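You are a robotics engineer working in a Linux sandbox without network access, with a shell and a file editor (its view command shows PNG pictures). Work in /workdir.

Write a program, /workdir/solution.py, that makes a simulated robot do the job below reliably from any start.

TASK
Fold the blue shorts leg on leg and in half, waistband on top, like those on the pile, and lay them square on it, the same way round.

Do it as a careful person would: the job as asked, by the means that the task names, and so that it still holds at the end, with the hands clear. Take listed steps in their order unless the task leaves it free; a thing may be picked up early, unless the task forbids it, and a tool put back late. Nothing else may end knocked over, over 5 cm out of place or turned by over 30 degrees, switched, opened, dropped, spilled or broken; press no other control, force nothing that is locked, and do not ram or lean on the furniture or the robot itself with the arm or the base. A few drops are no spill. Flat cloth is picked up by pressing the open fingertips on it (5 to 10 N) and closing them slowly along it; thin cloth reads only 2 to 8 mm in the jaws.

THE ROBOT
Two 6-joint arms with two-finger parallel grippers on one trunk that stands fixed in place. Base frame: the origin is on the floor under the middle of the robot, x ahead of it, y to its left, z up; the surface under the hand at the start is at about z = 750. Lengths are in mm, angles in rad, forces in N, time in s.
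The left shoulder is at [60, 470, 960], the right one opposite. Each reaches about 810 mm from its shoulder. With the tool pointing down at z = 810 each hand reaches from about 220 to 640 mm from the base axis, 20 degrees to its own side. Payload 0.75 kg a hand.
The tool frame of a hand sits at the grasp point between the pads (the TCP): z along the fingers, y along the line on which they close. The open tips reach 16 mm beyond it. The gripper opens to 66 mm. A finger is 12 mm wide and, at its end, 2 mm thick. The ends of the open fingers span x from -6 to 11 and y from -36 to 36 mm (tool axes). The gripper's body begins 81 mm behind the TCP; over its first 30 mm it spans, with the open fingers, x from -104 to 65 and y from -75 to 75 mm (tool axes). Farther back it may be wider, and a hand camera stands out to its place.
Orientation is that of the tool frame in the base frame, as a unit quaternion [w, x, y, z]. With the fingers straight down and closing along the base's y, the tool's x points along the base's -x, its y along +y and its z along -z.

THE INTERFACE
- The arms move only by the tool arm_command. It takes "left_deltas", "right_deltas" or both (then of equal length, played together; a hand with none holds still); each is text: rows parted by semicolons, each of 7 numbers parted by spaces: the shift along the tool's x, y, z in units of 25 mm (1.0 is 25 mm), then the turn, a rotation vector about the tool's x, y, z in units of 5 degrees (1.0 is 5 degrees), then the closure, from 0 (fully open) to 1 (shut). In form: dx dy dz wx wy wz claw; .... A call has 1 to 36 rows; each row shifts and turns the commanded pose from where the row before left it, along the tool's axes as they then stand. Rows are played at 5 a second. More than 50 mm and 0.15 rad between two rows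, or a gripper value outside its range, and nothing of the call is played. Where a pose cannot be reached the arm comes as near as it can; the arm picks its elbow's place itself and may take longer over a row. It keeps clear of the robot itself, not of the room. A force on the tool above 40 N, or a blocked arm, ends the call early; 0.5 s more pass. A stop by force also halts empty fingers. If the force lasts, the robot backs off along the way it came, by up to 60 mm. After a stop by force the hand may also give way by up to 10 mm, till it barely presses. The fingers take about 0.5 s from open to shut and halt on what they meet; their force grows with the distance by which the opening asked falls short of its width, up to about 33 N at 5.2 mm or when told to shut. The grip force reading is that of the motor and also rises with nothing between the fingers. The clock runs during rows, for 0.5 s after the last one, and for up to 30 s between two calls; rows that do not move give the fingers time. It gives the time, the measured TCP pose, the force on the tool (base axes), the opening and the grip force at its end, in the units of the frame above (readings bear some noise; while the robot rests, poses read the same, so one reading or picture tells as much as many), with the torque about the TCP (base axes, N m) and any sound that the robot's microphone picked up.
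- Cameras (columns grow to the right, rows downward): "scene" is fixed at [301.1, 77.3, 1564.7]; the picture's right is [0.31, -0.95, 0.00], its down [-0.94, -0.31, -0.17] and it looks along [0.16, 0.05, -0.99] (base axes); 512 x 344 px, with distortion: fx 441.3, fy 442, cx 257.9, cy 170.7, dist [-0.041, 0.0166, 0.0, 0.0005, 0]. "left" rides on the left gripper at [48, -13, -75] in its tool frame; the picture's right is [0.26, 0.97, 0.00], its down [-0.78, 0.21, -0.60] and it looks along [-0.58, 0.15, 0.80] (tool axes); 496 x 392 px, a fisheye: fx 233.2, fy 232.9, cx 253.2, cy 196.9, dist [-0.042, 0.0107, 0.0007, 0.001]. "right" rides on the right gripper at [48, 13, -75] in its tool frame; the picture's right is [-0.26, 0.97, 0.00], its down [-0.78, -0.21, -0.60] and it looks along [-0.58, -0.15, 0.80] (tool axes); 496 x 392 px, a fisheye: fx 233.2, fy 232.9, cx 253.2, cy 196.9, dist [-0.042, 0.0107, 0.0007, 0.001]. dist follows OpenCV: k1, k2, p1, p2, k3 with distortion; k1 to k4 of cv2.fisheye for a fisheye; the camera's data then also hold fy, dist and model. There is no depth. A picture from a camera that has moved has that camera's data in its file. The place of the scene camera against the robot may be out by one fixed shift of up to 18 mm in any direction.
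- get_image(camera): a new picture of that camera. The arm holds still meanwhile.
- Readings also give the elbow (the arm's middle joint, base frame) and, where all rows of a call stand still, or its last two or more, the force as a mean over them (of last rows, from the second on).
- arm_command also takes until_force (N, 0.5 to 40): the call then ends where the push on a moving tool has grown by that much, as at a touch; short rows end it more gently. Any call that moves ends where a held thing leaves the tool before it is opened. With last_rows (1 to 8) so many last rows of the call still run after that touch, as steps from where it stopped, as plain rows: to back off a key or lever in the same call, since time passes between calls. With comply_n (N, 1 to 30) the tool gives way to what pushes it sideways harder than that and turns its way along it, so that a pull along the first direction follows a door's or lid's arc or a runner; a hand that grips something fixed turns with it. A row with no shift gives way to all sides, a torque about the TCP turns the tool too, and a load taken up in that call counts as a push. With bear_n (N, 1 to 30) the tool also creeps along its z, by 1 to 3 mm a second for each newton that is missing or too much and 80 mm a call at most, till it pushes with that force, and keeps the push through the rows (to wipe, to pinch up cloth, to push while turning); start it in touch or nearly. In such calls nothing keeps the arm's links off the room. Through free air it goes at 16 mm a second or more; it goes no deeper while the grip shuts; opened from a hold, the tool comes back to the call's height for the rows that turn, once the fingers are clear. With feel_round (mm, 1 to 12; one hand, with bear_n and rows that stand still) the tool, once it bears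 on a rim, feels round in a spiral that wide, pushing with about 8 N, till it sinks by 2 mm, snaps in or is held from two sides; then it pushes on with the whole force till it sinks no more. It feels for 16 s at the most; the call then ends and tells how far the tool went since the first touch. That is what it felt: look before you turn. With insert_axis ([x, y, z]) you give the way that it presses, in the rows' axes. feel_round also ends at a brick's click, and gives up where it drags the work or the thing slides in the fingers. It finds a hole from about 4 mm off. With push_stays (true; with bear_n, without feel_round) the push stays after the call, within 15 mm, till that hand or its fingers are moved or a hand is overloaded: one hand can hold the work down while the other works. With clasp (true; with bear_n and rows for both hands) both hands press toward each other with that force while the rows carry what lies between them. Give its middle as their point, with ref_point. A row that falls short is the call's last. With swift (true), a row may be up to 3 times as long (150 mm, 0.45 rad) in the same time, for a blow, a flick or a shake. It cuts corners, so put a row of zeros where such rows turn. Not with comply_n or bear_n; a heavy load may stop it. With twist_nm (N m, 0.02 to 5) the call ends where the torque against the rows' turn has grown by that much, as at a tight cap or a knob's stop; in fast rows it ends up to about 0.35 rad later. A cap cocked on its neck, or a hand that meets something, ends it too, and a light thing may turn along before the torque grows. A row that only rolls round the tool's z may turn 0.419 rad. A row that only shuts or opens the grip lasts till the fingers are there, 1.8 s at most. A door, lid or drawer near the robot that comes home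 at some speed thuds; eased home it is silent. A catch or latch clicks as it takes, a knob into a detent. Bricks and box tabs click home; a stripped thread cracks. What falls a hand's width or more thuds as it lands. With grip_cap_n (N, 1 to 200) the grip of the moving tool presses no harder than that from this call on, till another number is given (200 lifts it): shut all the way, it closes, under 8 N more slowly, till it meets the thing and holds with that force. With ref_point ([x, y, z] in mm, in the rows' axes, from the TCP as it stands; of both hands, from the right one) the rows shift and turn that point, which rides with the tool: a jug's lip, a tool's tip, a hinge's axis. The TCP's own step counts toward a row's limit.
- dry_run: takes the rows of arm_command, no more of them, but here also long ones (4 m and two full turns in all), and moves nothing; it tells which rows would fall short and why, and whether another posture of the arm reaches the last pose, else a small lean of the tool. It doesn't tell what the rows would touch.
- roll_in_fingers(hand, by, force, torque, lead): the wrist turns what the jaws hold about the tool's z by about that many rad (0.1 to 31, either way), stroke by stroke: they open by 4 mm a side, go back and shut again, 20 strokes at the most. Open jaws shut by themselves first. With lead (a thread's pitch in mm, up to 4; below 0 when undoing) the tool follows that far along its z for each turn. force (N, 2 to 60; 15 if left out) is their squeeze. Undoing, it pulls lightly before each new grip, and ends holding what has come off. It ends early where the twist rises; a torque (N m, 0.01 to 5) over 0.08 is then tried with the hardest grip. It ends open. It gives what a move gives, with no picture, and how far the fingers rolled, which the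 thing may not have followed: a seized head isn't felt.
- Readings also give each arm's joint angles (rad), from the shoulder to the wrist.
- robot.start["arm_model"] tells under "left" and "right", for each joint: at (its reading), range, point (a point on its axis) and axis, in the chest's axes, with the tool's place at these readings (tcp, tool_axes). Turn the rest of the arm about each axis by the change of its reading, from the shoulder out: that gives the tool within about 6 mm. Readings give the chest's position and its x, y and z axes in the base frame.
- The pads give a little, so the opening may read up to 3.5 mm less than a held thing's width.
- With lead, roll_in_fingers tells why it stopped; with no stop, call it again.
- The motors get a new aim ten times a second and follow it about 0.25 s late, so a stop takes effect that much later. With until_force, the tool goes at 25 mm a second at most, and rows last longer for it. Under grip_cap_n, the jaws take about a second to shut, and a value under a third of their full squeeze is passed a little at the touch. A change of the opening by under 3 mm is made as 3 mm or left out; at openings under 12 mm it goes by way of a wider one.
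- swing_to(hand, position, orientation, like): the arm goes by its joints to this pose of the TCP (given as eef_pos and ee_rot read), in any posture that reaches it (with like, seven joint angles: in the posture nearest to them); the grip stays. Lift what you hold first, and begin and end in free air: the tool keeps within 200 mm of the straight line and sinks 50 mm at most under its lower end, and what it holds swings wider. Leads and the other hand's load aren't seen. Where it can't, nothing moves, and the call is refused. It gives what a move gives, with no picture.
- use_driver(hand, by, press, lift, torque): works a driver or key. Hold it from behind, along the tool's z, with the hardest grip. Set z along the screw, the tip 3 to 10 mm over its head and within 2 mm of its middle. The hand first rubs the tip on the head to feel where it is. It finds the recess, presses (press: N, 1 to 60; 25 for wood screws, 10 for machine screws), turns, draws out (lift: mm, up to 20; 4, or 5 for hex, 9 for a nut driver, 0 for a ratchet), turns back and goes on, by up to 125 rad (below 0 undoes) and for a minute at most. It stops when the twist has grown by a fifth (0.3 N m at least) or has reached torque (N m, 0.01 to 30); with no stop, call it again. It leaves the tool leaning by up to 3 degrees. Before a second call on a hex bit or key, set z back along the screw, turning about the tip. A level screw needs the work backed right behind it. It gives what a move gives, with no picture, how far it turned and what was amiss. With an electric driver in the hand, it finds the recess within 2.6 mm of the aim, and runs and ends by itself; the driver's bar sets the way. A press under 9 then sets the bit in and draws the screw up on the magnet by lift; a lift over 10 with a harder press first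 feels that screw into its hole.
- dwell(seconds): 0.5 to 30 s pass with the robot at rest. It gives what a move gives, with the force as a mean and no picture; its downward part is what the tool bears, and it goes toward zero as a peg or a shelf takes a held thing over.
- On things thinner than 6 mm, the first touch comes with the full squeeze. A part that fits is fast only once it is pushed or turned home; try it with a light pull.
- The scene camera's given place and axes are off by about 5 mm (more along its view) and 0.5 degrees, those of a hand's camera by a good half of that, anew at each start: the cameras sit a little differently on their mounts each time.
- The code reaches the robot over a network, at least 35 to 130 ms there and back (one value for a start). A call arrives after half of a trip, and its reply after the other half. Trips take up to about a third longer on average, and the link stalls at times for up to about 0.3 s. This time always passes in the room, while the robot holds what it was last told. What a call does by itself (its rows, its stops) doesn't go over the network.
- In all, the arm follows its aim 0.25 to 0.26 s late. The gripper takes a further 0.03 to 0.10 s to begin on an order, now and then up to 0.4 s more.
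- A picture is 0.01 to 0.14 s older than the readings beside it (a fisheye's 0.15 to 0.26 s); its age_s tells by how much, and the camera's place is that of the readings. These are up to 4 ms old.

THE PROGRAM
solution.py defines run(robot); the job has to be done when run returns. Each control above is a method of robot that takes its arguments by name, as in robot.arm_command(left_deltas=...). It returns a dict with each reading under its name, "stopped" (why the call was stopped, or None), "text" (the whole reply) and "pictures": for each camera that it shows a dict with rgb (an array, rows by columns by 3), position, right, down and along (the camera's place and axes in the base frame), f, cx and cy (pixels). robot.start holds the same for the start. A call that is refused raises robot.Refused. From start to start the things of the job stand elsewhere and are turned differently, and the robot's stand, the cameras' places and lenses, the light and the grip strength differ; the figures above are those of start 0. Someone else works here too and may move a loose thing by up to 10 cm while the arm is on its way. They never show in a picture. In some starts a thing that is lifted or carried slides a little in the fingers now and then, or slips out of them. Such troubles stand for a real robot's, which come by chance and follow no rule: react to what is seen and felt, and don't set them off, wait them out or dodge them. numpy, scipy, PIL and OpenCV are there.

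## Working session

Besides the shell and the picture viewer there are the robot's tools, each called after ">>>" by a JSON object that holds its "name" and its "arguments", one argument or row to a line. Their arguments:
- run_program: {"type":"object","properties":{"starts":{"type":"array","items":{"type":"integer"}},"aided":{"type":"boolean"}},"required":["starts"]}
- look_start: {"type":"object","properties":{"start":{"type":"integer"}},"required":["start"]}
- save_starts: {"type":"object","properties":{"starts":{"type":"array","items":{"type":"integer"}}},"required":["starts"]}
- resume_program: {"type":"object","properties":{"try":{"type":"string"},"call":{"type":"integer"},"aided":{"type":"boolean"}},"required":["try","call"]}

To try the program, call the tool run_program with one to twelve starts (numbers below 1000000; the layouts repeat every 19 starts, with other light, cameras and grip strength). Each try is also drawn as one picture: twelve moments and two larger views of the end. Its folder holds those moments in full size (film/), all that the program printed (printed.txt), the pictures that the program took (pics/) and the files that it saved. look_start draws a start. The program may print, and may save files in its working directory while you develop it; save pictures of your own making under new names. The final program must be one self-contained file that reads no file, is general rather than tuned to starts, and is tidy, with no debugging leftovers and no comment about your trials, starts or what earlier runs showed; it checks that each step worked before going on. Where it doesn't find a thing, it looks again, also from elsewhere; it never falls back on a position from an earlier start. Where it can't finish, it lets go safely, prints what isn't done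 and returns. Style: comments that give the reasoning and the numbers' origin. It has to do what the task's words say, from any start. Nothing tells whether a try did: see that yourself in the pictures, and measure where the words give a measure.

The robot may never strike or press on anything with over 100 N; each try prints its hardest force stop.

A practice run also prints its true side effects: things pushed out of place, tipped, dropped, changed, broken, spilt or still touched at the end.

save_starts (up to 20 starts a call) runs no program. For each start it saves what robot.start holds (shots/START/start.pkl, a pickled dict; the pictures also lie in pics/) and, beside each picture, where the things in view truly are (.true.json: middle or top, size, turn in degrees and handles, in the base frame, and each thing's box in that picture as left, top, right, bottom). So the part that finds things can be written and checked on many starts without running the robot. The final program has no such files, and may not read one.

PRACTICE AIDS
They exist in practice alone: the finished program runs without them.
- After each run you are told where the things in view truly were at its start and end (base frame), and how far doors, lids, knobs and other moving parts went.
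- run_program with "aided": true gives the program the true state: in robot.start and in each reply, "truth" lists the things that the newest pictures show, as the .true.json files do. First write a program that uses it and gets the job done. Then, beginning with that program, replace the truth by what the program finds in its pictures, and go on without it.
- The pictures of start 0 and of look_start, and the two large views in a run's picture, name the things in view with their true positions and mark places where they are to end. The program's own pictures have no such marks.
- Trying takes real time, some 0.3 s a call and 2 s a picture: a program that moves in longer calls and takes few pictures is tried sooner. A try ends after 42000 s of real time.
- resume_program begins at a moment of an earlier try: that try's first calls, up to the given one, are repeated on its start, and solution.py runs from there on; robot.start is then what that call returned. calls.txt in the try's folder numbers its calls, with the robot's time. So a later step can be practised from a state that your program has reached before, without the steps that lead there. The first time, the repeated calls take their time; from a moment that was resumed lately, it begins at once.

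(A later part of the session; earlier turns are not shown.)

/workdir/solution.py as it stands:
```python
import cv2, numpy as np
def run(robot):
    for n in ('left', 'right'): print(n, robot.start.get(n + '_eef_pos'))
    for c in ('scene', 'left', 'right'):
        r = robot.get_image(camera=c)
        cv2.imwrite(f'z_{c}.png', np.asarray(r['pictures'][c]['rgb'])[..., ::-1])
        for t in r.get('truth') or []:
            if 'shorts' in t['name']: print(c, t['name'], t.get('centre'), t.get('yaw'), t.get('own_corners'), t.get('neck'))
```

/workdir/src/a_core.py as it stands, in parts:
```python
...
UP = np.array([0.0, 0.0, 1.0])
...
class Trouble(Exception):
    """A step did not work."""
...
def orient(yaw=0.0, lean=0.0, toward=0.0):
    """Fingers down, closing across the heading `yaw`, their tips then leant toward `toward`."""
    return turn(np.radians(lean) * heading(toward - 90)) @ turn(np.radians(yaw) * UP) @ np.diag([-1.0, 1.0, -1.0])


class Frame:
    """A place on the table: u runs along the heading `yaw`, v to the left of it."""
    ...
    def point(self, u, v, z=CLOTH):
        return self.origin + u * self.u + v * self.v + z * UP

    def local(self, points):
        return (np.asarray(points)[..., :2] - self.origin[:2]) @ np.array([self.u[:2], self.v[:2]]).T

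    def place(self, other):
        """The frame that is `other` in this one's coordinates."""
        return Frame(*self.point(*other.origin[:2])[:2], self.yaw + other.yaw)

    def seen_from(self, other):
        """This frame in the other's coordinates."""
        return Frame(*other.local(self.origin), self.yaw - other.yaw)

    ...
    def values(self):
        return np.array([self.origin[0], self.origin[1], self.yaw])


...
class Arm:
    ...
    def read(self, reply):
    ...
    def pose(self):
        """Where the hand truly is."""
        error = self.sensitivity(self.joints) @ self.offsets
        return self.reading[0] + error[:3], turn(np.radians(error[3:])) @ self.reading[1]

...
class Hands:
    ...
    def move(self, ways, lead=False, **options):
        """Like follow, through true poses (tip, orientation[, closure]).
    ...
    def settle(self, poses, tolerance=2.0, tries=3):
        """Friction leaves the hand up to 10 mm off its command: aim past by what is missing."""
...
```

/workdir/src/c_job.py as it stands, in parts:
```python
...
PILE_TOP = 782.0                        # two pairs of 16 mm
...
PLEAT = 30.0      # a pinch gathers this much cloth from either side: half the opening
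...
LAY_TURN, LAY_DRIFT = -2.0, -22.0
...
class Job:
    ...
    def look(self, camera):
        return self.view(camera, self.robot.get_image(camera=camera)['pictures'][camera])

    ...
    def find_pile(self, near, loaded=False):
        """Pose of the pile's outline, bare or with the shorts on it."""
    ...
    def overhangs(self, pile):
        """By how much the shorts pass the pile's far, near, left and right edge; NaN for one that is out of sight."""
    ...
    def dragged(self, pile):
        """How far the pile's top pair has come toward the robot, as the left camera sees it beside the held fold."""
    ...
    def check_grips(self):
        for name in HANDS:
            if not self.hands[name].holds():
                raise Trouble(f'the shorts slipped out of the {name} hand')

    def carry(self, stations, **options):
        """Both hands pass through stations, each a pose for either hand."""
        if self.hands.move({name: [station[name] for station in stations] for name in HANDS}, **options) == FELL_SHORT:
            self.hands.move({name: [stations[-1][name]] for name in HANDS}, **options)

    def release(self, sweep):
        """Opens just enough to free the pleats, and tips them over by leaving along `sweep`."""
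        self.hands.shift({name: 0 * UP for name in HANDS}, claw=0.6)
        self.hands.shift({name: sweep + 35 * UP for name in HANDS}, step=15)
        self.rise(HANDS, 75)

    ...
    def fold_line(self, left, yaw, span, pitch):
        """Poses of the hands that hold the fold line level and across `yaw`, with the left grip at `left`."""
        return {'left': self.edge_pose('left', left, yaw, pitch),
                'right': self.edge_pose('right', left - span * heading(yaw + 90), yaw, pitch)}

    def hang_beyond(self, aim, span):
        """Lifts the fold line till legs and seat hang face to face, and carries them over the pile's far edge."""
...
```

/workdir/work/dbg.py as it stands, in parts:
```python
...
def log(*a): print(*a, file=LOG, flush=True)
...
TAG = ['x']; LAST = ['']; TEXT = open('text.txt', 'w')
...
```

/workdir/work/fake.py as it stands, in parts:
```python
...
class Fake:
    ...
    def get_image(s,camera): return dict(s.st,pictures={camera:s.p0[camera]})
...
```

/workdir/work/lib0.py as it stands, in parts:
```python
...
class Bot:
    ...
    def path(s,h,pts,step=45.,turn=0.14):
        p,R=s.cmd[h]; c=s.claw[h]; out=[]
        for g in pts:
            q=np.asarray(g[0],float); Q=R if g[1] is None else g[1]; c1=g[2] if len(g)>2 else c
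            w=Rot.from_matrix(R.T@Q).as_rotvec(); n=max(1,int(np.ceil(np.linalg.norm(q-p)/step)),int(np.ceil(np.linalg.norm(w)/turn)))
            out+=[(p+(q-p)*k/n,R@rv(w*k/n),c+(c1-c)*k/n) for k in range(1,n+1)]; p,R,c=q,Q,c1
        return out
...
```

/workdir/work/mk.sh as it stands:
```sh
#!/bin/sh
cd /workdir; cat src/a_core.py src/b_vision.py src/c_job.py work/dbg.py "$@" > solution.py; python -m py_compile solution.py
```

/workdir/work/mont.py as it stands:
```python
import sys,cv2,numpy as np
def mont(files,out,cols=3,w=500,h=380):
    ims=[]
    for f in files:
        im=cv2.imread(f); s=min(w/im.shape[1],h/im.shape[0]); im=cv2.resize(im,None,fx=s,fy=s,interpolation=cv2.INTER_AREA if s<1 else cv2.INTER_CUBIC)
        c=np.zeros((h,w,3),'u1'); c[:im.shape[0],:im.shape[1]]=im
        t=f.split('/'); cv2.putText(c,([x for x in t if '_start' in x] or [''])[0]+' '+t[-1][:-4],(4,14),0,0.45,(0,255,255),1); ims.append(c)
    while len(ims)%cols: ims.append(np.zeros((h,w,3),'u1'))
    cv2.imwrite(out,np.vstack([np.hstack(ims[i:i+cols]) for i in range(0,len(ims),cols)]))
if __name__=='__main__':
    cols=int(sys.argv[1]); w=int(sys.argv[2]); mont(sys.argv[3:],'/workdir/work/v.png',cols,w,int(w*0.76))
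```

View /workdir/work/e1.png

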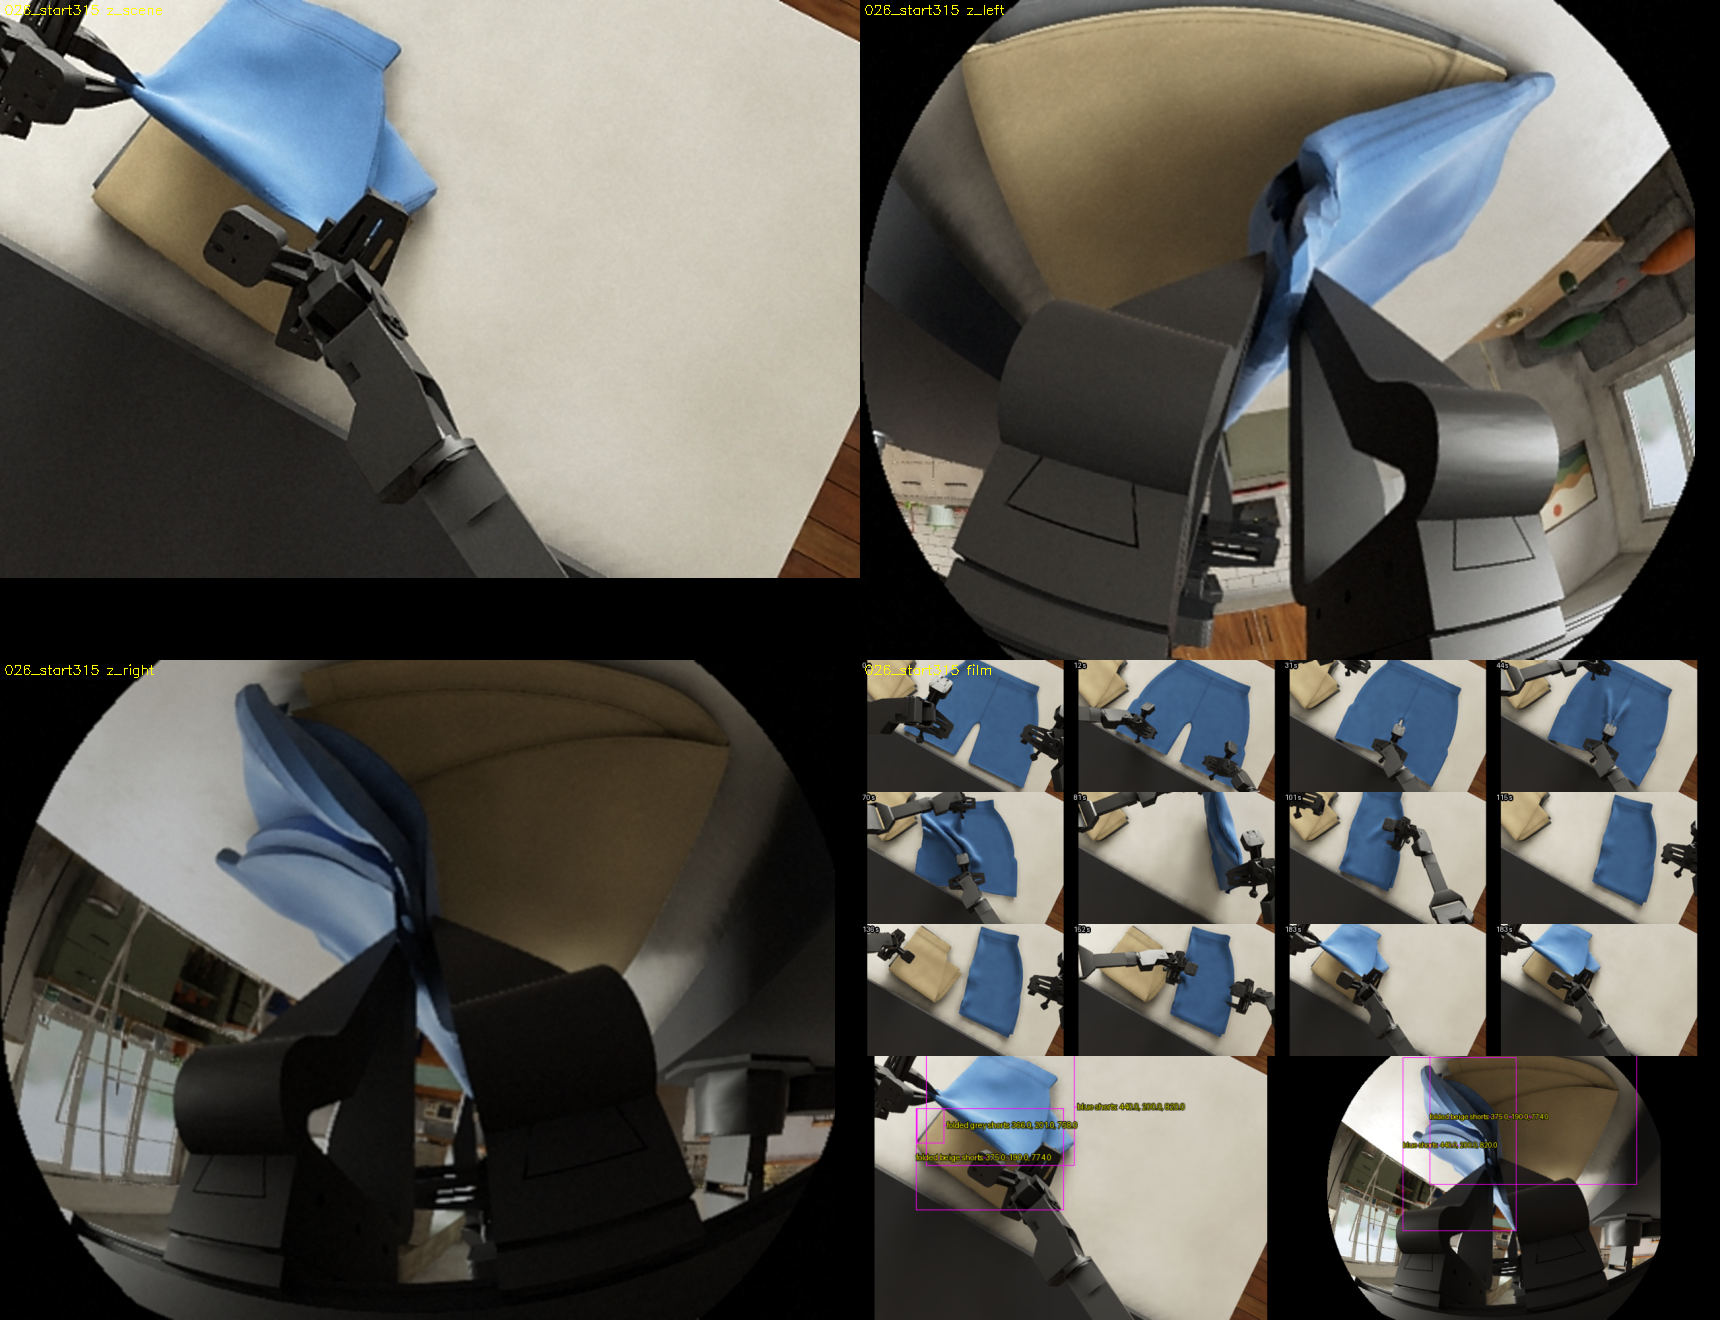

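>>> {"name": "resume_program", "arguments": {
  "try": "025_start315",
  "call": 110,
  "aided": true
}}

```text
start 315: the program ran to its end; ended at 185 s after 3 calls; force stops 0; side effects: shorts pile was pushed out of place; shorts is still touched; picture: runs/027_start315/film.png
truly, at the start (base frame, mm): blue shorts middle [448.0, -65.0, 753.0], its own corners (two of the hem, then the upper outer ends) [[227.0, -394.0, 756.0], [194.0, 239.0, 756.0], [679.0, 146.0, 757.0], [699.0, -247.0, 760.0]], the middle of its top edge [689.0, -53.0, 753.0], 100% lying open
truly, at the end (base frame, mm): blue shorts middle [388.0, 204.0, 795.0], its own corners (two of the hem, then the upper outer ends) [[404.0, 42.0, 754.0], [410.0, 28.0, 765.0], [503.0, 184.0, 751.0], [530.0, 138.0, 786.0]], the middle of its top edge [545.0, 331.0, 777.0], 27% lying open; folded beige shorts middle [343.0, 199.0, 774.0], turned -102.0 degrees; folded grey shorts middle [356.0, 205.0, 758.0], turned -99.0 degrees
left [311.3, 324.5, 842.7]
right [282.2, 83.8, 838.3]
scene blue shorts [388.0, 204.0, 795.0] None [[404.0, 42.0, 754.0], [410.0, 28.0, 765.0], [503.0, 184.0, 751.0], [530.0, 138.0, 786.0]] [545.0, 331.0, 777.0]
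scene folded beige shorts [343.0, 199.0, 774.0] -102.0 None None
scene folded grey shorts [356.0, 205.0, 758.0] -99.0 None None
left blue shorts [388.0, 204.0, 795.0] None [[404.0, 42.0, 754.0], [410.0, 28.0, 765.0], [503.0, 184.0, 751.0], [530.0, 138.0, 786.0]] [545.0, 331.0, 777.0]
left folded beige shorts [343.0, 199.0, 774.0] -102.0 None None
left folded grey shorts [356.0, 205.0, 758.0] -99.0 None None
right blue shorts [388.0, 204.0, 795.0] None [[404.0, 42.0, 754.0], [410.0, 28.0, 765.0], [503.0, 184.0, 751.0], [530.0, 138.0, 786.0]] [545.0, 331.0, 777.0]
right folded beige shorts [343.0, 199.0, 774.0] -102.0 None None
right folded grey shorts [356.0, 205.0, 758.0] -99.0 None None
```

```bash
cd /workdir; cat > work/hang.py <<'EOF'
import re,glob,sys,numpy as np
def num(s): return np.array([float(x) for x in re.findall(r'-?\d+\.?\d*',s)])
R=[]
for run in sys.argv[1:]:
  for d in sorted(glob.glob(f'/workdir/runs/{run}_start*')):
    L=open(d+'/log.txt').read().split('\n'); b=None
    for i,l in enumerate(L):
        if l.startswith('  # top2 blue'): b=num(l.split('blue')[1])
        if l.startswith('top2') and ' r tip' in l and b is not None:
            r=num(l.split('tip=')[1])[:3]; lf=num(L[i-1].split('tip=')[1])[:3]; c=b[:15].reshape(5,3)
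            print(d[-12:],'grip z',lf[2],r[2],'hems',(c[:2]-r)[:,[0,2]].astype(int).tolist(),'waist',(c[2:4]-r)[:,[0,2]].astype(int).tolist(),'neck',(c[4]-lf)[[0,2]]); R.append(np.r_[(c[:4]-r)[:,[0,2]].ravel(),(c[4]-lf)[[0,2]]]); b=None
R=np.array(R); print(R.mean(0).round(),R.std(0).round(),R.min(0),R.max(0),sep='\n')
EOF
python3 work/hang.py 024
```

```text
024_start228 grip z 1055.0 1048.0 hems [[-28, -187], [3, -180]] waist [[43, -261], [71, -235]] neck [  91. -216.]
024_start229 grip z 1055.0 1052.0 hems [[-46, -191], [-16, -186]] waist [[20, -267], [55, -247]] neck [  80. -222.]
024_start229 grip z 1047.0 1058.0 hems [[-14, -195], [14, -188]] waist [[37, -274], [77, -248]] neck [  97. -216.]
024_start231 grip z 1051.0 1048.0 hems [[-33, -177], [-6, -185]] waist [[34, -257], [63, -238]] neck [  57. -237.]
024_start231 grip z 1046.0 1059.0 hems [[0, -173], [33, -180]] waist [[21, -265], [54, -246]] neck [  41. -239.]
024_start233 grip z 1055.0 1048.0 hems [[-26, -181], [11, -192]] waist [[21, -247], [60, -236]] neck [  59. -220.]
024_start235 grip z 1054.0 1050.0 hems [[-51, -176], [-18, -187]] waist [[6, -262], [56, -236]] neck [  82. -215.]
024_start236 grip z 1053.0 1050.0 hems [[-26, -184], [5, -192]] waist [[37, -252], [77, -234]] neck [  61. -231.]
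024_start236 grip z 1049.0 1056.0 hems [[12, -183], [30, -187]] waist [[56, -255], [95, -233]] neck [  66. -233.]
024_start239 grip z 1053.0 1050.0 hems [[-37, -190], [-14, -182]] waist [[41, -267], [61, -238]] neck [  70. -221.]
024_start240 grip z 1054.0 1049.0 hems [[-23, -184], [-1, -189]] waist [[21, -263], [66, -240]] neck [  81. -218.]
024_start240 grip z 1047.0 1059.0 hems [[14, -179], [41, -184]] waist [[48, -267], [92, -239]] neck [  81. -217.]
024_start241 grip z 1058.0 1051.0 hems [[-39, -192], [-7, -199]] waist [[24, -263], [66, -243]] neck [  72. -226.]
024_start241 grip z 1049.0 1064.0 hems [[-17, -189], [12, -195]] waist [[27, -271], [71, -249]] neck [  74. -228.]
024_start244 grip z 1055.0 1051.0 hems [[-30, -188], [0, -193]] waist [[34, -268], [75, -238]] neck [  55. -233.]
024_start245 grip z 1054.0 1051.0 hems [[-32, -179], [-14, -168]] waist [[35, -268], [74, -240]] neck [  96. -230.]
024_start245 grip z 1048.0 1062.0 hems [[5, -177], [10, -167]] waist [[48, -272], [89, -241]] neck [  81. -235.]
024_start246 grip z 1055.0 1049.0 hems [[-50, -172], [-25, -182]] waist [[7, -248], [46, -239]] neck [  68. -227.]
[ -23. -183.    3. -185.   31. -263.   69. -240.   73. -226.]
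[19.  7. 18.  8. 13.  8. 13.  5. 14.  8.]
[ -51. -195.  -25. -199.    6. -274.   46. -249.   41. -239.]
[  14. -172.   41. -167.   56. -247.   95. -233.   97. -215.]
```

>>> {"name": "resume_program", "arguments": {
  "try": "025_start305",
  "call": 100,
  "aided": true
}}

```text
start 305: the program ran to its end; ended at 155 s after 3 calls; force stops 0; side effects: shorts pile was pushed out of place; shorts is still touched; picture: runs/028_start305/film.png
truly, at the start (base frame, mm): blue shorts middle [494.0, -110.0, 753.0], its own corners (two of the hem, then the upper outer ends) [[304.0, -458.0, 756.0], [213.0, 170.0, 756.0], [705.0, 121.0, 756.0], [761.0, -269.0, 760.0]], the middle of its top edge [733.0, -76.0, 753.0], 100% lying open
truly, at the end (base frame, mm): blue shorts middle [434.0, 205.0, 819.0], its own corners (two of the hem, then the upper outer ends) [[438.0, 53.0, 751.0], [475.0, 45.0, 760.0], [553.0, 153.0, 751.0], [569.0, 137.0, 766.0]], the middle of its top edge [572.0, 334.0, 765.0], 25% lying open; folded beige shorts middle [376.0, 200.0, 774.0], turned -95.0 degrees; folded grey shorts middle [369.0, 210.0, 758.0], turned -96.0 degrees
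truly, parts that move: iron heat dial turns from 0 (shut) to 270 (open) degrees: 0 at the start, 0 to 0 on the way, 0 at the end
left [367.2, 330.5, 901.8]
right [346.8, 83.7, 893.5]
scene blue shorts [434.0, 205.0, 819.0] None [[438.0, 53.0, 751.0], [475.0, 45.0, 760.0], [553.0, 153.0, 751.0], [569.0, 137.0, 766.0]] [572.0, 334.0, 765.0]
scene folded beige shorts [376.0, 200.0, 774.0] -95.0 None None
scene folded grey shorts [369.0, 210.0, 758.0] -96.0 None None
left blue shorts [434.0, 205.0, 819.0] None [[438.0, 53.0, 751.0], [475.0, 45.0, 760.0], [553.0, 153.0, 751.0], [569.0, 137.0, 766.0]] [572.0, 334.0, 765.0]
left folded beige shorts [376.0, 200.0, 774.0] -95.0 None None
left folded grey shorts [369.0, 210.0, 758.0] -96.0 None None
right blue shorts [434.0, 205.0, 819.0] None [[438.0, 53.0, 751.0], [475.0, 45.0, 760.0], [553.0, 153.0, 751.0], [569.0, 137.0, 767.0]] [572.0, 334.0, 765.0]
right folded beige shorts [376.0, 200.0, 774.0] -95.0 None None
right folded grey shorts [369.0, 210.0, 758.0] -96.0 None None
```

>>> {"name": "resume_program", "arguments": {
  "try": "025_start312",
  "call": 115,
  "aided": true
}}

```text
start 312: the program ran to its end; ended at 189 s after 3 calls; force stops 0; side effects: shorts pile was pushed out of place; shorts is still touched; picture: runs/029_start312/film.png
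truly, at the start (base frame, mm): blue shorts middle [431.0, 17.0, 753.0], its own corners (two of the hem, then the upper outer ends) [[192.0, -299.0, 756.0], [194.0, 335.0, 756.0], [673.0, 215.0, 756.0], [671.0, -179.0, 760.0]], the middle of its top edge [673.0, 16.0, 753.0], 100% lying open
truly, at the end (base frame, mm): blue shorts middle [421.0, 191.0, 818.0], its own corners (two of the hem, then the upper outer ends) [[408.0, 64.0, 783.0], [441.0, 28.0, 755.0], [548.0, 115.0, 752.0], [561.0, 125.0, 769.0]], the middle of its top edge [573.0, 310.0, 758.0], 24% lying open; folded beige shorts middle [372.0, 192.0, 774.0], turned -95.0 degrees; folded grey shorts middle [363.0, 201.0, 758.0], turned -97.0 degrees
left [358.4, 312.1, 900.2]
right [323.1, 82.5, 907.3]
scene blue shorts [421.0, 191.0, 818.0] None [[408.0, 64.0, 783.0], [441.0, 29.0, 755.0], [548.0, 115.0, 752.0], [561.0, 125.0, 769.0]] [574.0, 310.0, 758.0]
scene folded beige shorts [372.0, 192.0, 774.0] -95.0 None None
scene folded grey shorts [363.0, 201.0, 758.0] -97.0 None None
left blue shorts [421.0, 191.0, 818.0] None [[408.0, 64.0, 783.0], [441.0, 28.0, 755.0], [548.0, 115.0, 752.0], [561.0, 125.0, 769.0]] [573.0, 310.0, 757.0]
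left folded beige shorts [372.0, 192.0, 774.0] -95.0 None None
left folded grey shorts [363.0, 201.0, 758.0] -97.0 None None
right blue shorts [421.0, 191.0, 818.0] None [[408.0, 64.0, 783.0], [441.0, 28.0, 755.0], [548.0, 115.0, 752.0], [561.0, 125.0, 769.0]] [573.0, 310.0, 757.0]
right folded beige shorts [372.0, 192.0, 774.0] -95.0 None None
right folded grey shorts [363.0, 201.0, 758.0] -97.0 None None
```

```bash
cd /workdir; python3 - <<'EOF'
import sys,glob,cv2,numpy as np; sys.path.insert(0,'work')
from mont import mont
fs=[]
for d in ('runs/028_start305/','runs/029_start312/','runs/027_start315/'):
    im=cv2.imread(d+'z_right.png').astype('f4'); im=(255*(im/255)**0.6).astype('u1')[:260,60:400]; cv2.imwrite(d+'z_rightb.png',im)
    im=cv2.imread(d+'z_left.png').astype('f4'); im=(255*(im/255)**0.7).astype('u1')[:260,120:460]; cv2.imwrite(d+'z_leftb.png',im)
    fs+=[d+'z_scene.png',d+'z_leftb.png',d+'z_rightb.png']
mont(fs,'work/e1.png',3,560,420)
EOF
```

```text
(no output)
```

View /workdir/work/e1.png

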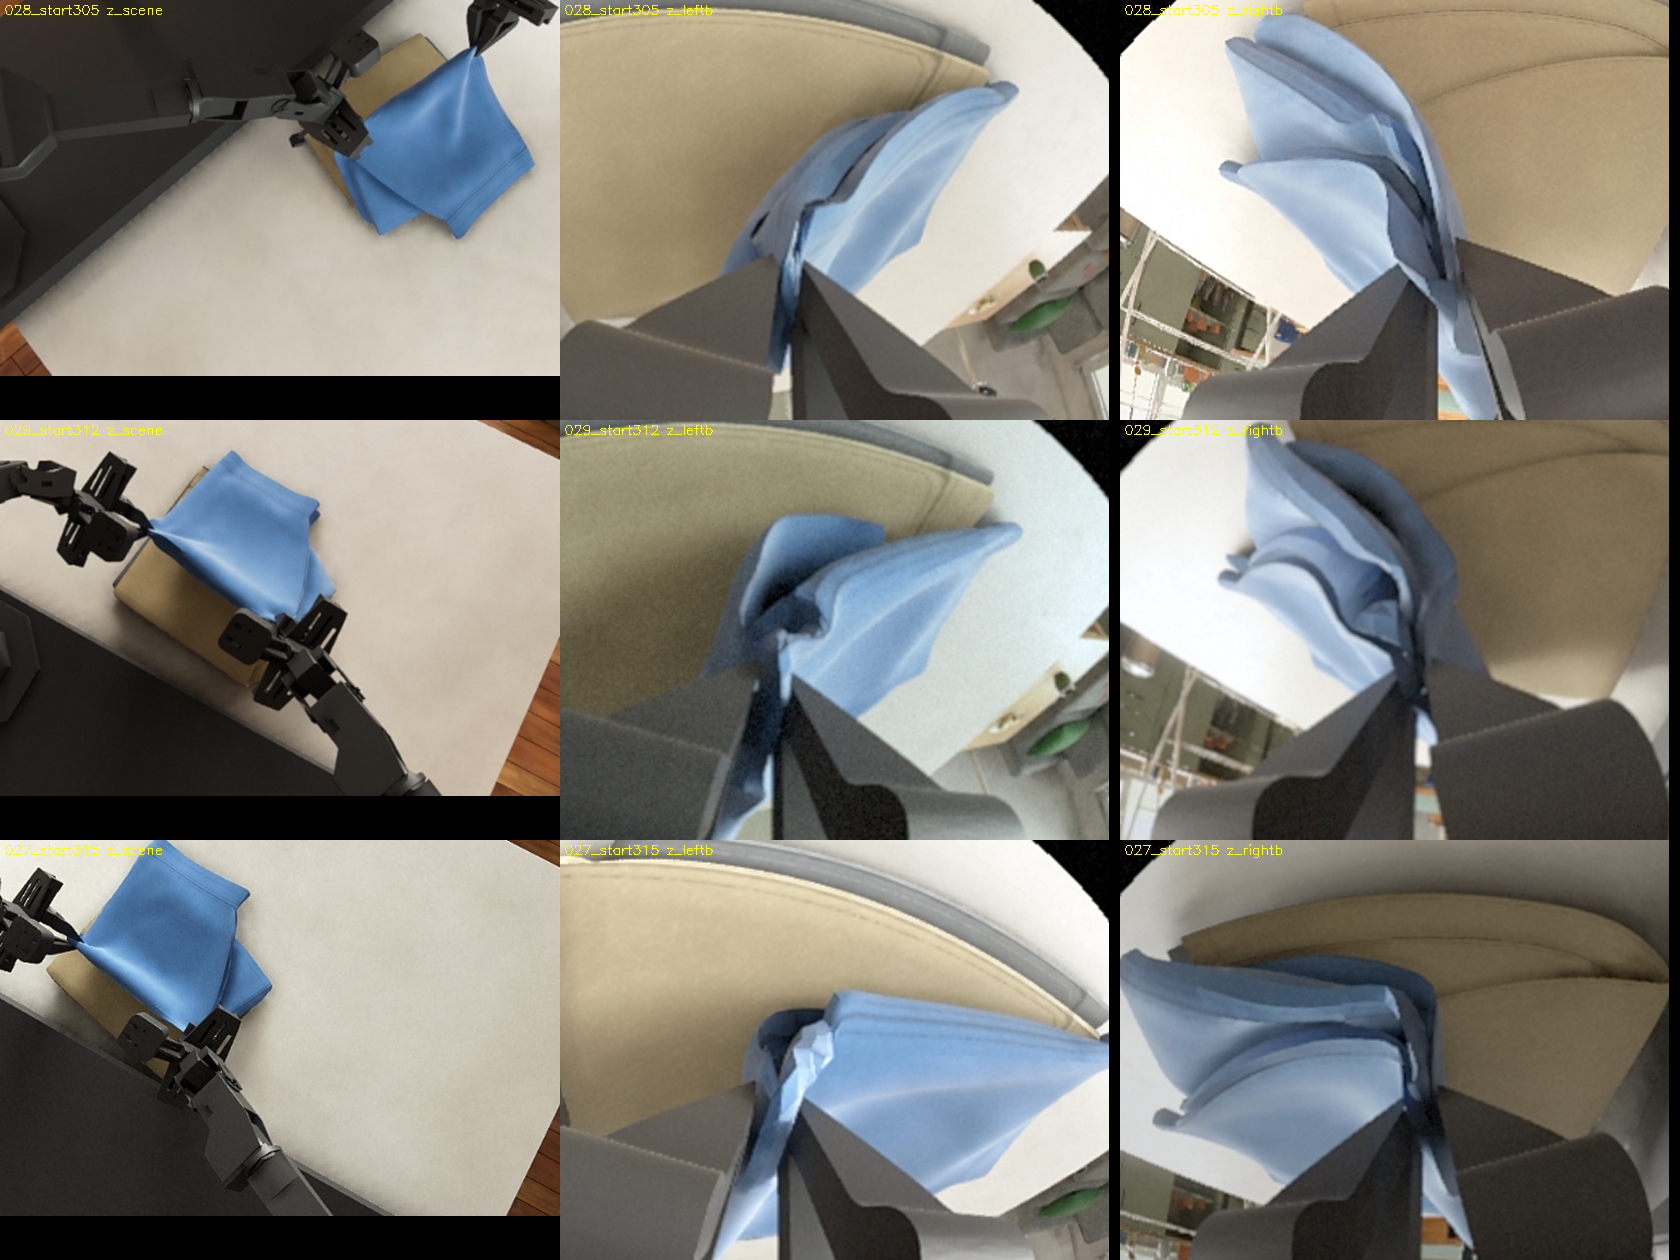

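```bash
cd /workdir; for s in 228 235 244; do t=$(grep -m1 '^top2' runs/024_start$s/log.txt | sed 's/.*t=\([0-9.]*\).*/\1/'); grep -m1 span runs/024_start$s/log.txt; awk -v t=$t '$1+0>=t-0.5 && $1+0<=t+9' runs/024_start$s/text.txt | sed 's/F=[^]]*] gap=[0-9.]*//g' | cut -c1-230; done
```

```text
span 225.73889699837582 [386.8 190.4  -2.5]
160.4 14 [] | l want=[ 554.  284. 1048.] read=[ 551.  287. 1053.] true=[ 553.  291. 1055.]  | r want=[ 538.   66. 1043.] read=[ 535.   66. 1041.] true=[ 536.   62. 1048.] 
162.6 4 [] | l want=[574. 284. 993.] read=[ 572.  284. 1011.] true=[ 574.  287. 1013.]  | r want=[557.  66. 988.] read=[555.  67. 996.] true=[ 557.   62. 1003.] 
163.8 3 [] | l want=[490. 293. 948.] read=[495. 295. 955.] true=[497. 298. 958.]  | r want=[472.  75. 953.] read=[474.  72. 941.] true=[476.  68. 948.] 
165.2 4 [] | l want=[366. 306. 876.] read=[371. 307. 887.] true=[372. 309. 890.]  | r want=[351.  92. 891.] read=[356.  90. 885.] true=[357.  87. 892.] 
166.6 4 [] | l want=[303. 316. 814.] read=[312. 314. 829.] true=[314. 316. 832.]  | r want=[284.  97. 825.] read=[296.  97. 834.] true=[299.  94. 842.] 
167.6 2 [] | l want=[276. 322. 788.] read=[289. 318. 801.] true=[291. 319. 803.]  | r want=[253.  98. 788.] read=[271.  99. 801.] true=[275.  96. 809.] 
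168.5 1 [] | l want=[272. 324. 789.] read=[281. 322. 799.] true=[283. 322. 801.]  | r want=[247.  98. 784.] read=[264. 101. 798.] true=[268.  99. 807.] 
span 225.82155409266653 [363.5 193.8  -5.2]
161.8 14 [] | l want=[ 533.  282. 1040.] read=[ 534.  282. 1043.] true=[ 538.  283. 1054.]  | r want=[ 506.   61. 1040.] read=[ 505.   60. 1040.] true=[ 508.   57. 1050.] 
163.9 4 [] | l want=[552. 280. 985.] read=[552. 279. 997.] true=[ 557.  280. 1008.]  | r want=[526.  59. 985.] read=[527.  61. 994.] true=[ 531.   58. 1004.] 
165.3 3 [] | l want=[466. 297. 946.] read=[471. 293. 950.] true=[477. 292. 961.]  | r want=[437.  70. 949.] read=[440.  68. 938.] true=[444.  67. 948.] 
166.8 4 [] | l want=[345. 321. 872.] read=[351. 316. 877.] true=[357. 313. 888.]  | r want=[320.  92. 888.] read=[327.  90. 881.] true=[331.  91. 890.] 
168.0 3 [] | l want=[279. 334. 812.] read=[292. 330. 820.] true=[300. 326. 830.]  | r want=[253. 100. 826.] read=[266. 100. 831.] true=[270. 103. 840.] 
169.0 2 [] | l want=[248. 338. 787.] read=[265. 332. 796.] true=[274. 327. 807.]  | r want=[223. 102. 792.] read=[244. 102. 799.] true=[248. 105. 807.] 
169.8 1 [] | l want=[243. 339. 786.] read=[260. 333. 794.] true=[269. 329. 804.]  | r want=[216. 102. 789.] read=[235. 102. 796.] true=[240. 105. 804.] 
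span 224.8575099984034 [370.  187.4  -4. ]
139.7 14 [] | l want=[ 541.  278. 1047.] read=[ 539.  278. 1052.] true=[ 539.  280. 1055.]  | r want=[ 520.   54. 1040.] read=[ 514.   52. 1041.] true=[ 513.   54. 1051.] 
141.7 4 [] | l want=[561. 277. 992.] read=[ 558.  273. 1009.] true=[ 559.  275. 1012.]  | r want=[541.  51. 985.] read=[538.  49. 995.] true=[ 536.   53. 1005.] 
142.9 3 [] | l want=[477. 293. 949.] read=[478. 289. 957.] true=[479. 291. 959.]  | r want=[456.  66. 950.] read=[457.  64. 937.] true=[455.  67. 946.] 
144.4 4 [] | l want=[357. 309. 878.] read=[361. 307. 886.] true=[363. 310. 887.]  | r want=[337.  84. 891.] read=[341.  80. 883.] true=[340.  83. 891.] 
145.7 3 [] | l want=[290. 316. 819.] read=[300. 313. 833.] true=[301. 316. 833.]  | r want=[270.  94. 829.] read=[280.  90. 834.] true=[279.  93. 842.] 
146.7 2 [] | l want=[262. 321. 792.] read=[275. 315. 806.] true=[275. 318. 805.]  | r want=[242.  98. 793.] read=[258.  96. 801.] true=[256.  99. 808.] 
147.4 1 [] | l want=[259. 323. 792.] read=[269. 318. 804.] true=[270. 321. 803.]  | r want=[236.  95. 790.] read=[252.  97. 799.] true=[250. 100. 806.] 
```

```bash
cd /workdir; mkdir -p work/src_025; cp src/*.py work/src_025/; cat > work/x2.py <<'EOF'

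ARCH = [215, 0.11]
def lay_point(aim, share):
    high = 1 - share + ARCH[1] * np.sin(np.pi * share)
    return aim.point(185 + (PLEAT - 136 - 185) * share, 126 + LAY_DRIFT * (1 - share), PILE_TOP + 23 + ARCH[0] * high)
Job.lay_point = staticmethod(lay_point)
def state(job, tag, B=None):
    r = job.robot.get_image(camera='scene'); T = {t['name'].replace('folded ', '')[:4]: t for t in r['truth']}; b = T['blue']
    now = Frame(*T['beig']['centre'][:2], T['beig']['yaw'] + 90) if 'beig' in T else B
    B = B or now
    loc = lambda p: [*B.local(p).round().astype(int).tolist(), int(p[2])]
    log('X', tag, 'L', loc(job.hands['left'].pose()[0]), 'R', loc(job.hands['right'].pose()[0]), 'hems', loc(b['own_corners'][0]), loc(b['own_corners'][1]),
        'waist', loc(b['own_corners'][2]), loc(b['own_corners'][3]), 'neck', loc(b['neck']), 'beige', now.seen_from(B).values().round() if 'beig' in T else None)
    return now
def lay(self, aim, span, B, k):
    def station(share): return self.fold_line(self.lay_point(aim, share), aim.yaw + LAY_TURN, span, 45 - 38 * share)
    self.carry([station(0)], hold=2)
    self.carry([station(0.1)], step=15)
    self.carry([station(s) for s in (0.2, 0.3, 0.4)], lead=True, step=16)
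    state(self, f'{k} 0.4', B)
    self.carry([station(s) for s in (0.5, 0.6, 0.7)], lead=True)
    state(self, f'{k} 0.7', B)
    for shares in ((0.8, 0.87, 0.92), (0.96, 1)):
        self.carry([station(share) for share in shares], lead=True)
    self.hands.settle(station(1), 5, 1)
    state(self, f'{k} end', B)
    self.check_grips()
def fold_onto(self, pile):
    span = np.linalg.norm((self.hands['left'].pose()[0] - self.hands['right'].pose()[0])[:2]); B0 = None; pile0 = pile
    for k, arch in enumerate((0.11, 0.11, 0.14, 0.08, 0.11)):
        ARCH[1] = arch
        self.hang_beyond(pile, span)
        B = state(self, f'{k} hang a={arch}'); B0 = B0 or B
        pile = B.place(pile0.seen_from(B0))
        if k == 0: log('pile est', pile.seen_from(B).values().round())
        lay(self, pile, span, B, k)
        TAG.append('drag'); self.dragged(pile); self.look('right'); TAG.pop(); self.overhangs(pile)
    self.release(0 * UP)
    self.hands.move({'right': [(np.array([330.0, -250, 1000]), orient(), 0)]})
    self.find_pile(pile, loaded=True)
    raise Trouble('end of experiment')
Job.fold_onto = fold_onto
EOF
sh work/mk.sh work/x2.py && echo ok
```

```text
ok
```

>>> {"name": "run_program", "arguments": {
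  "starts": [305,308,312,315,231,241],
  "aided": true
}}

```text
start 305: the program ran to its end; ended at 251 s after 192 calls; force stops 0; side effects: shorts pile was pushed out of place; picture: runs/030_start305/film.png
truly, at the start (base frame, mm): blue shorts middle [494.0, -110.0, 753.0], its own corners (two of the hem, then the upper outer ends) [[304.0, -458.0, 756.0], [213.0, 170.0, 756.0], [705.0, 121.0, 756.0], [761.0, -269.0, 760.0]], the middle of its top edge [733.0, -76.0, 753.0], 100% lying open
truly, at the end (base frame, mm): blue shorts middle [362.0, 223.0, 791.0], its own corners (two of the hem, then the upper outer ends) [[408.0, 41.0, 783.0], [426.0, 65.0, 800.0], [514.0, 172.0, 783.0], [502.0, 144.0, 798.0]], the middle of its top edge [514.0, 339.0, 810.0], 32% lying open; folded beige shorts middle [374.0, 205.0, 774.0], turned -95.0 degrees; folded grey shorts middle [366.0, 207.0, 758.0], turned -97.0 degrees
truly, parts that move: iron heat dial turns from 0 (shut) to 270 (open) degrees: 0 at the start, 0 to 0 on the way, 0 at the end
Not done: end of experiment

start 308: the program ran to its end; ended at 226 s after 185 calls; force stops 0; side effects: shorts pile was pushed out of place; picture: runs/030_start308/film.png
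truly, at the start (base frame, mm): blue shorts middle [448.0, -65.0, 753.0], its own corners (two of the hem, then the upper outer ends) [[227.0, -394.0, 756.0], [194.0, 239.0, 756.0], [679.0, 146.0, 757.0], [699.0, -247.0, 760.0]], the middle of its top edge [689.0, -53.0, 753.0], 100% lying open
truly, at the end (base frame, mm): blue shorts middle [377.0, 218.0, 791.0], its own corners (two of the hem, then the upper outer ends) [[421.0, 29.0, 784.0], [440.0, 54.0, 796.0], [541.0, 197.0, 785.0], [520.0, 146.0, 794.0]], the middle of its top edge [521.0, 340.0, 809.0], 33% lying open; folded beige shorts middle [390.0, 191.0, 774.0], turned -91.0 degrees; folded grey shorts middle [382.0, 201.0, 758.0], turned -94.0 degrees
truly, parts that move: iron heat dial turns from 0 (shut) to 270 (open) degrees: 0 at the start, 0 to 0 on the way, 0 at the end
Not done: end of experiment

start 312: the program ran to its end; ended at 239 s after 186 calls; force stops 0; side effects: shorts pile was pushed out of place; picture: runs/030_start312/film.png
truly, at the start (base frame, mm): blue shorts middle [431.0, 17.0, 753.0], its own corners (two of the hem, then the upper outer ends) [[192.0, -299.0, 756.0], [194.0, 335.0, 756.0], [673.0, 215.0, 756.0], [671.0, -179.0, 760.0]], the middle of its top edge [673.0, 16.0, 753.0], 100% lying open
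truly, at the end (base frame, mm): blue shorts middle [361.0, 209.0, 791.0], its own corners (two of the hem, then the upper outer ends) [[406.0, 37.0, 783.0], [416.0, 26.0, 794.0], [517.0, 145.0, 784.0], [499.0, 146.0, 807.0]], the middle of its top edge [514.0, 337.0, 799.0], 31% lying open; folded beige shorts middle [373.0, 189.0, 774.0], turned -95.0 degrees; folded grey shorts middle [365.0, 197.0, 758.0], turned -96.0 degrees
truly, parts that move: iron heat dial turns from 0 (shut) to 270 (open) degrees: 0 at the start, 0 to 0 on the way, 0 at the end
Not done: end of experiment

start 315: the program ran to its end; ended at 268 s after 195 calls; force stops 0; side effects: shorts pile was pushed out of place; picture: runs/030_start315/film.png
truly, at the start (base frame, mm): blue shorts middle [448.0, -65.0, 753.0], its own corners (two of the hem, then the upper outer ends) [[227.0, -394.0, 756.0], [194.0, 239.0, 756.0], [679.0, 146.0, 757.0], [699.0, -247.0, 760.0]], the middle of its top edge [689.0, -53.0, 753.0], 100% lying open
truly, at the end (base frame, mm): blue shorts middle [364.0, 212.0, 791.0], its own corners (two of the hem, then the upper outer ends) [[412.0, 37.0, 783.0], [409.0, 28.0, 797.0], [524.0, 151.0, 783.0], [508.0, 152.0, 799.0]], the middle of its top edge [518.0, 346.0, 794.0], 31% lying open; folded beige shorts middle [375.0, 193.0, 774.0], turned -94.0 degrees; folded grey shorts middle [366.0, 201.0, 758.0], turned -98.0 degrees
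truly, parts that move: iron heat dial turns from 0 (shut) to 270 (open) degrees: 0 at the start, 0 to 0 on the way, 0 at the end
Not done: end of experiment

start 231: the program ran to its end; ended at 237 s after 184 calls; force stops 0; side effects: shorts pile was pushed out of place; picture: runs/030_start231/film.png
truly, at the start (base frame, mm): blue shorts middle [498.0, 135.0, 753.0], its own corners (two of the hem, then the upper outer ends) [[277.0, -194.0, 756.0], [244.0, 439.0, 756.0], [729.0, 346.0, 757.0], [749.0, -47.0, 760.0]], the middle of its top edge [739.0, 147.0, 753.0], 100% lying open
truly, at the end (base frame, mm): blue shorts middle [360.0, 206.0, 791.0], its own corners (two of the hem, then the upper outer ends) [[392.0, 29.0, 783.0], [395.0, 28.0, 795.0], [515.0, 137.0, 782.0], [503.0, 143.0, 809.0]], the middle of its top edge [519.0, 332.0, 795.0], 30% lying open; folded beige shorts middle [369.0, 190.0, 774.0], turned -96.0 degrees; folded grey shorts middle [369.0, 204.0, 758.0], turned -98.0 degrees
truly, parts that move: iron heat dial turns from 0 (shut) to 270 (open) degrees: 0 at the start, 0 to 0 on the way, 0 at the end
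Not done: end of experiment

start 241: the program ran to its end; ended at 239 s after 190 calls; force stops 0; side effects: shorts pile was pushed out of place; picture: runs/030_start241/film.png
truly, at the start (base frame, mm): blue shorts middle [459.0, 52.0, 753.0], its own corners (two of the hem, then the upper outer ends) [[226.0, -269.0, 756.0], [217.0, 366.0, 756.0], [698.0, 254.0, 756.0], [703.0, -140.0, 760.0]], the middle of its top edge [701.0, 55.0, 753.0], 100% lying open
truly, at the end (base frame, mm): blue shorts middle [361.0, 211.0, 791.0], its own corners (two of the hem, then the upper outer ends) [[403.0, 34.0, 783.0], [424.0, 52.0, 795.0], [516.0, 150.0, 781.0], [503.0, 140.0, 807.0]], the middle of its top edge [518.0, 331.0, 805.0], 31% lying open; folded beige shorts middle [363.0, 188.0, 774.0], turned -96.0 degrees; folded grey shorts middle [356.0, 197.0, 758.0], turned -100.0 degrees
truly, parts that move: iron heat dial turns from 0 (shut) to 270 (open) degrees: 0 at the start, 0 to 0 on the way, 0 at the end
Not done: end of experiment
```

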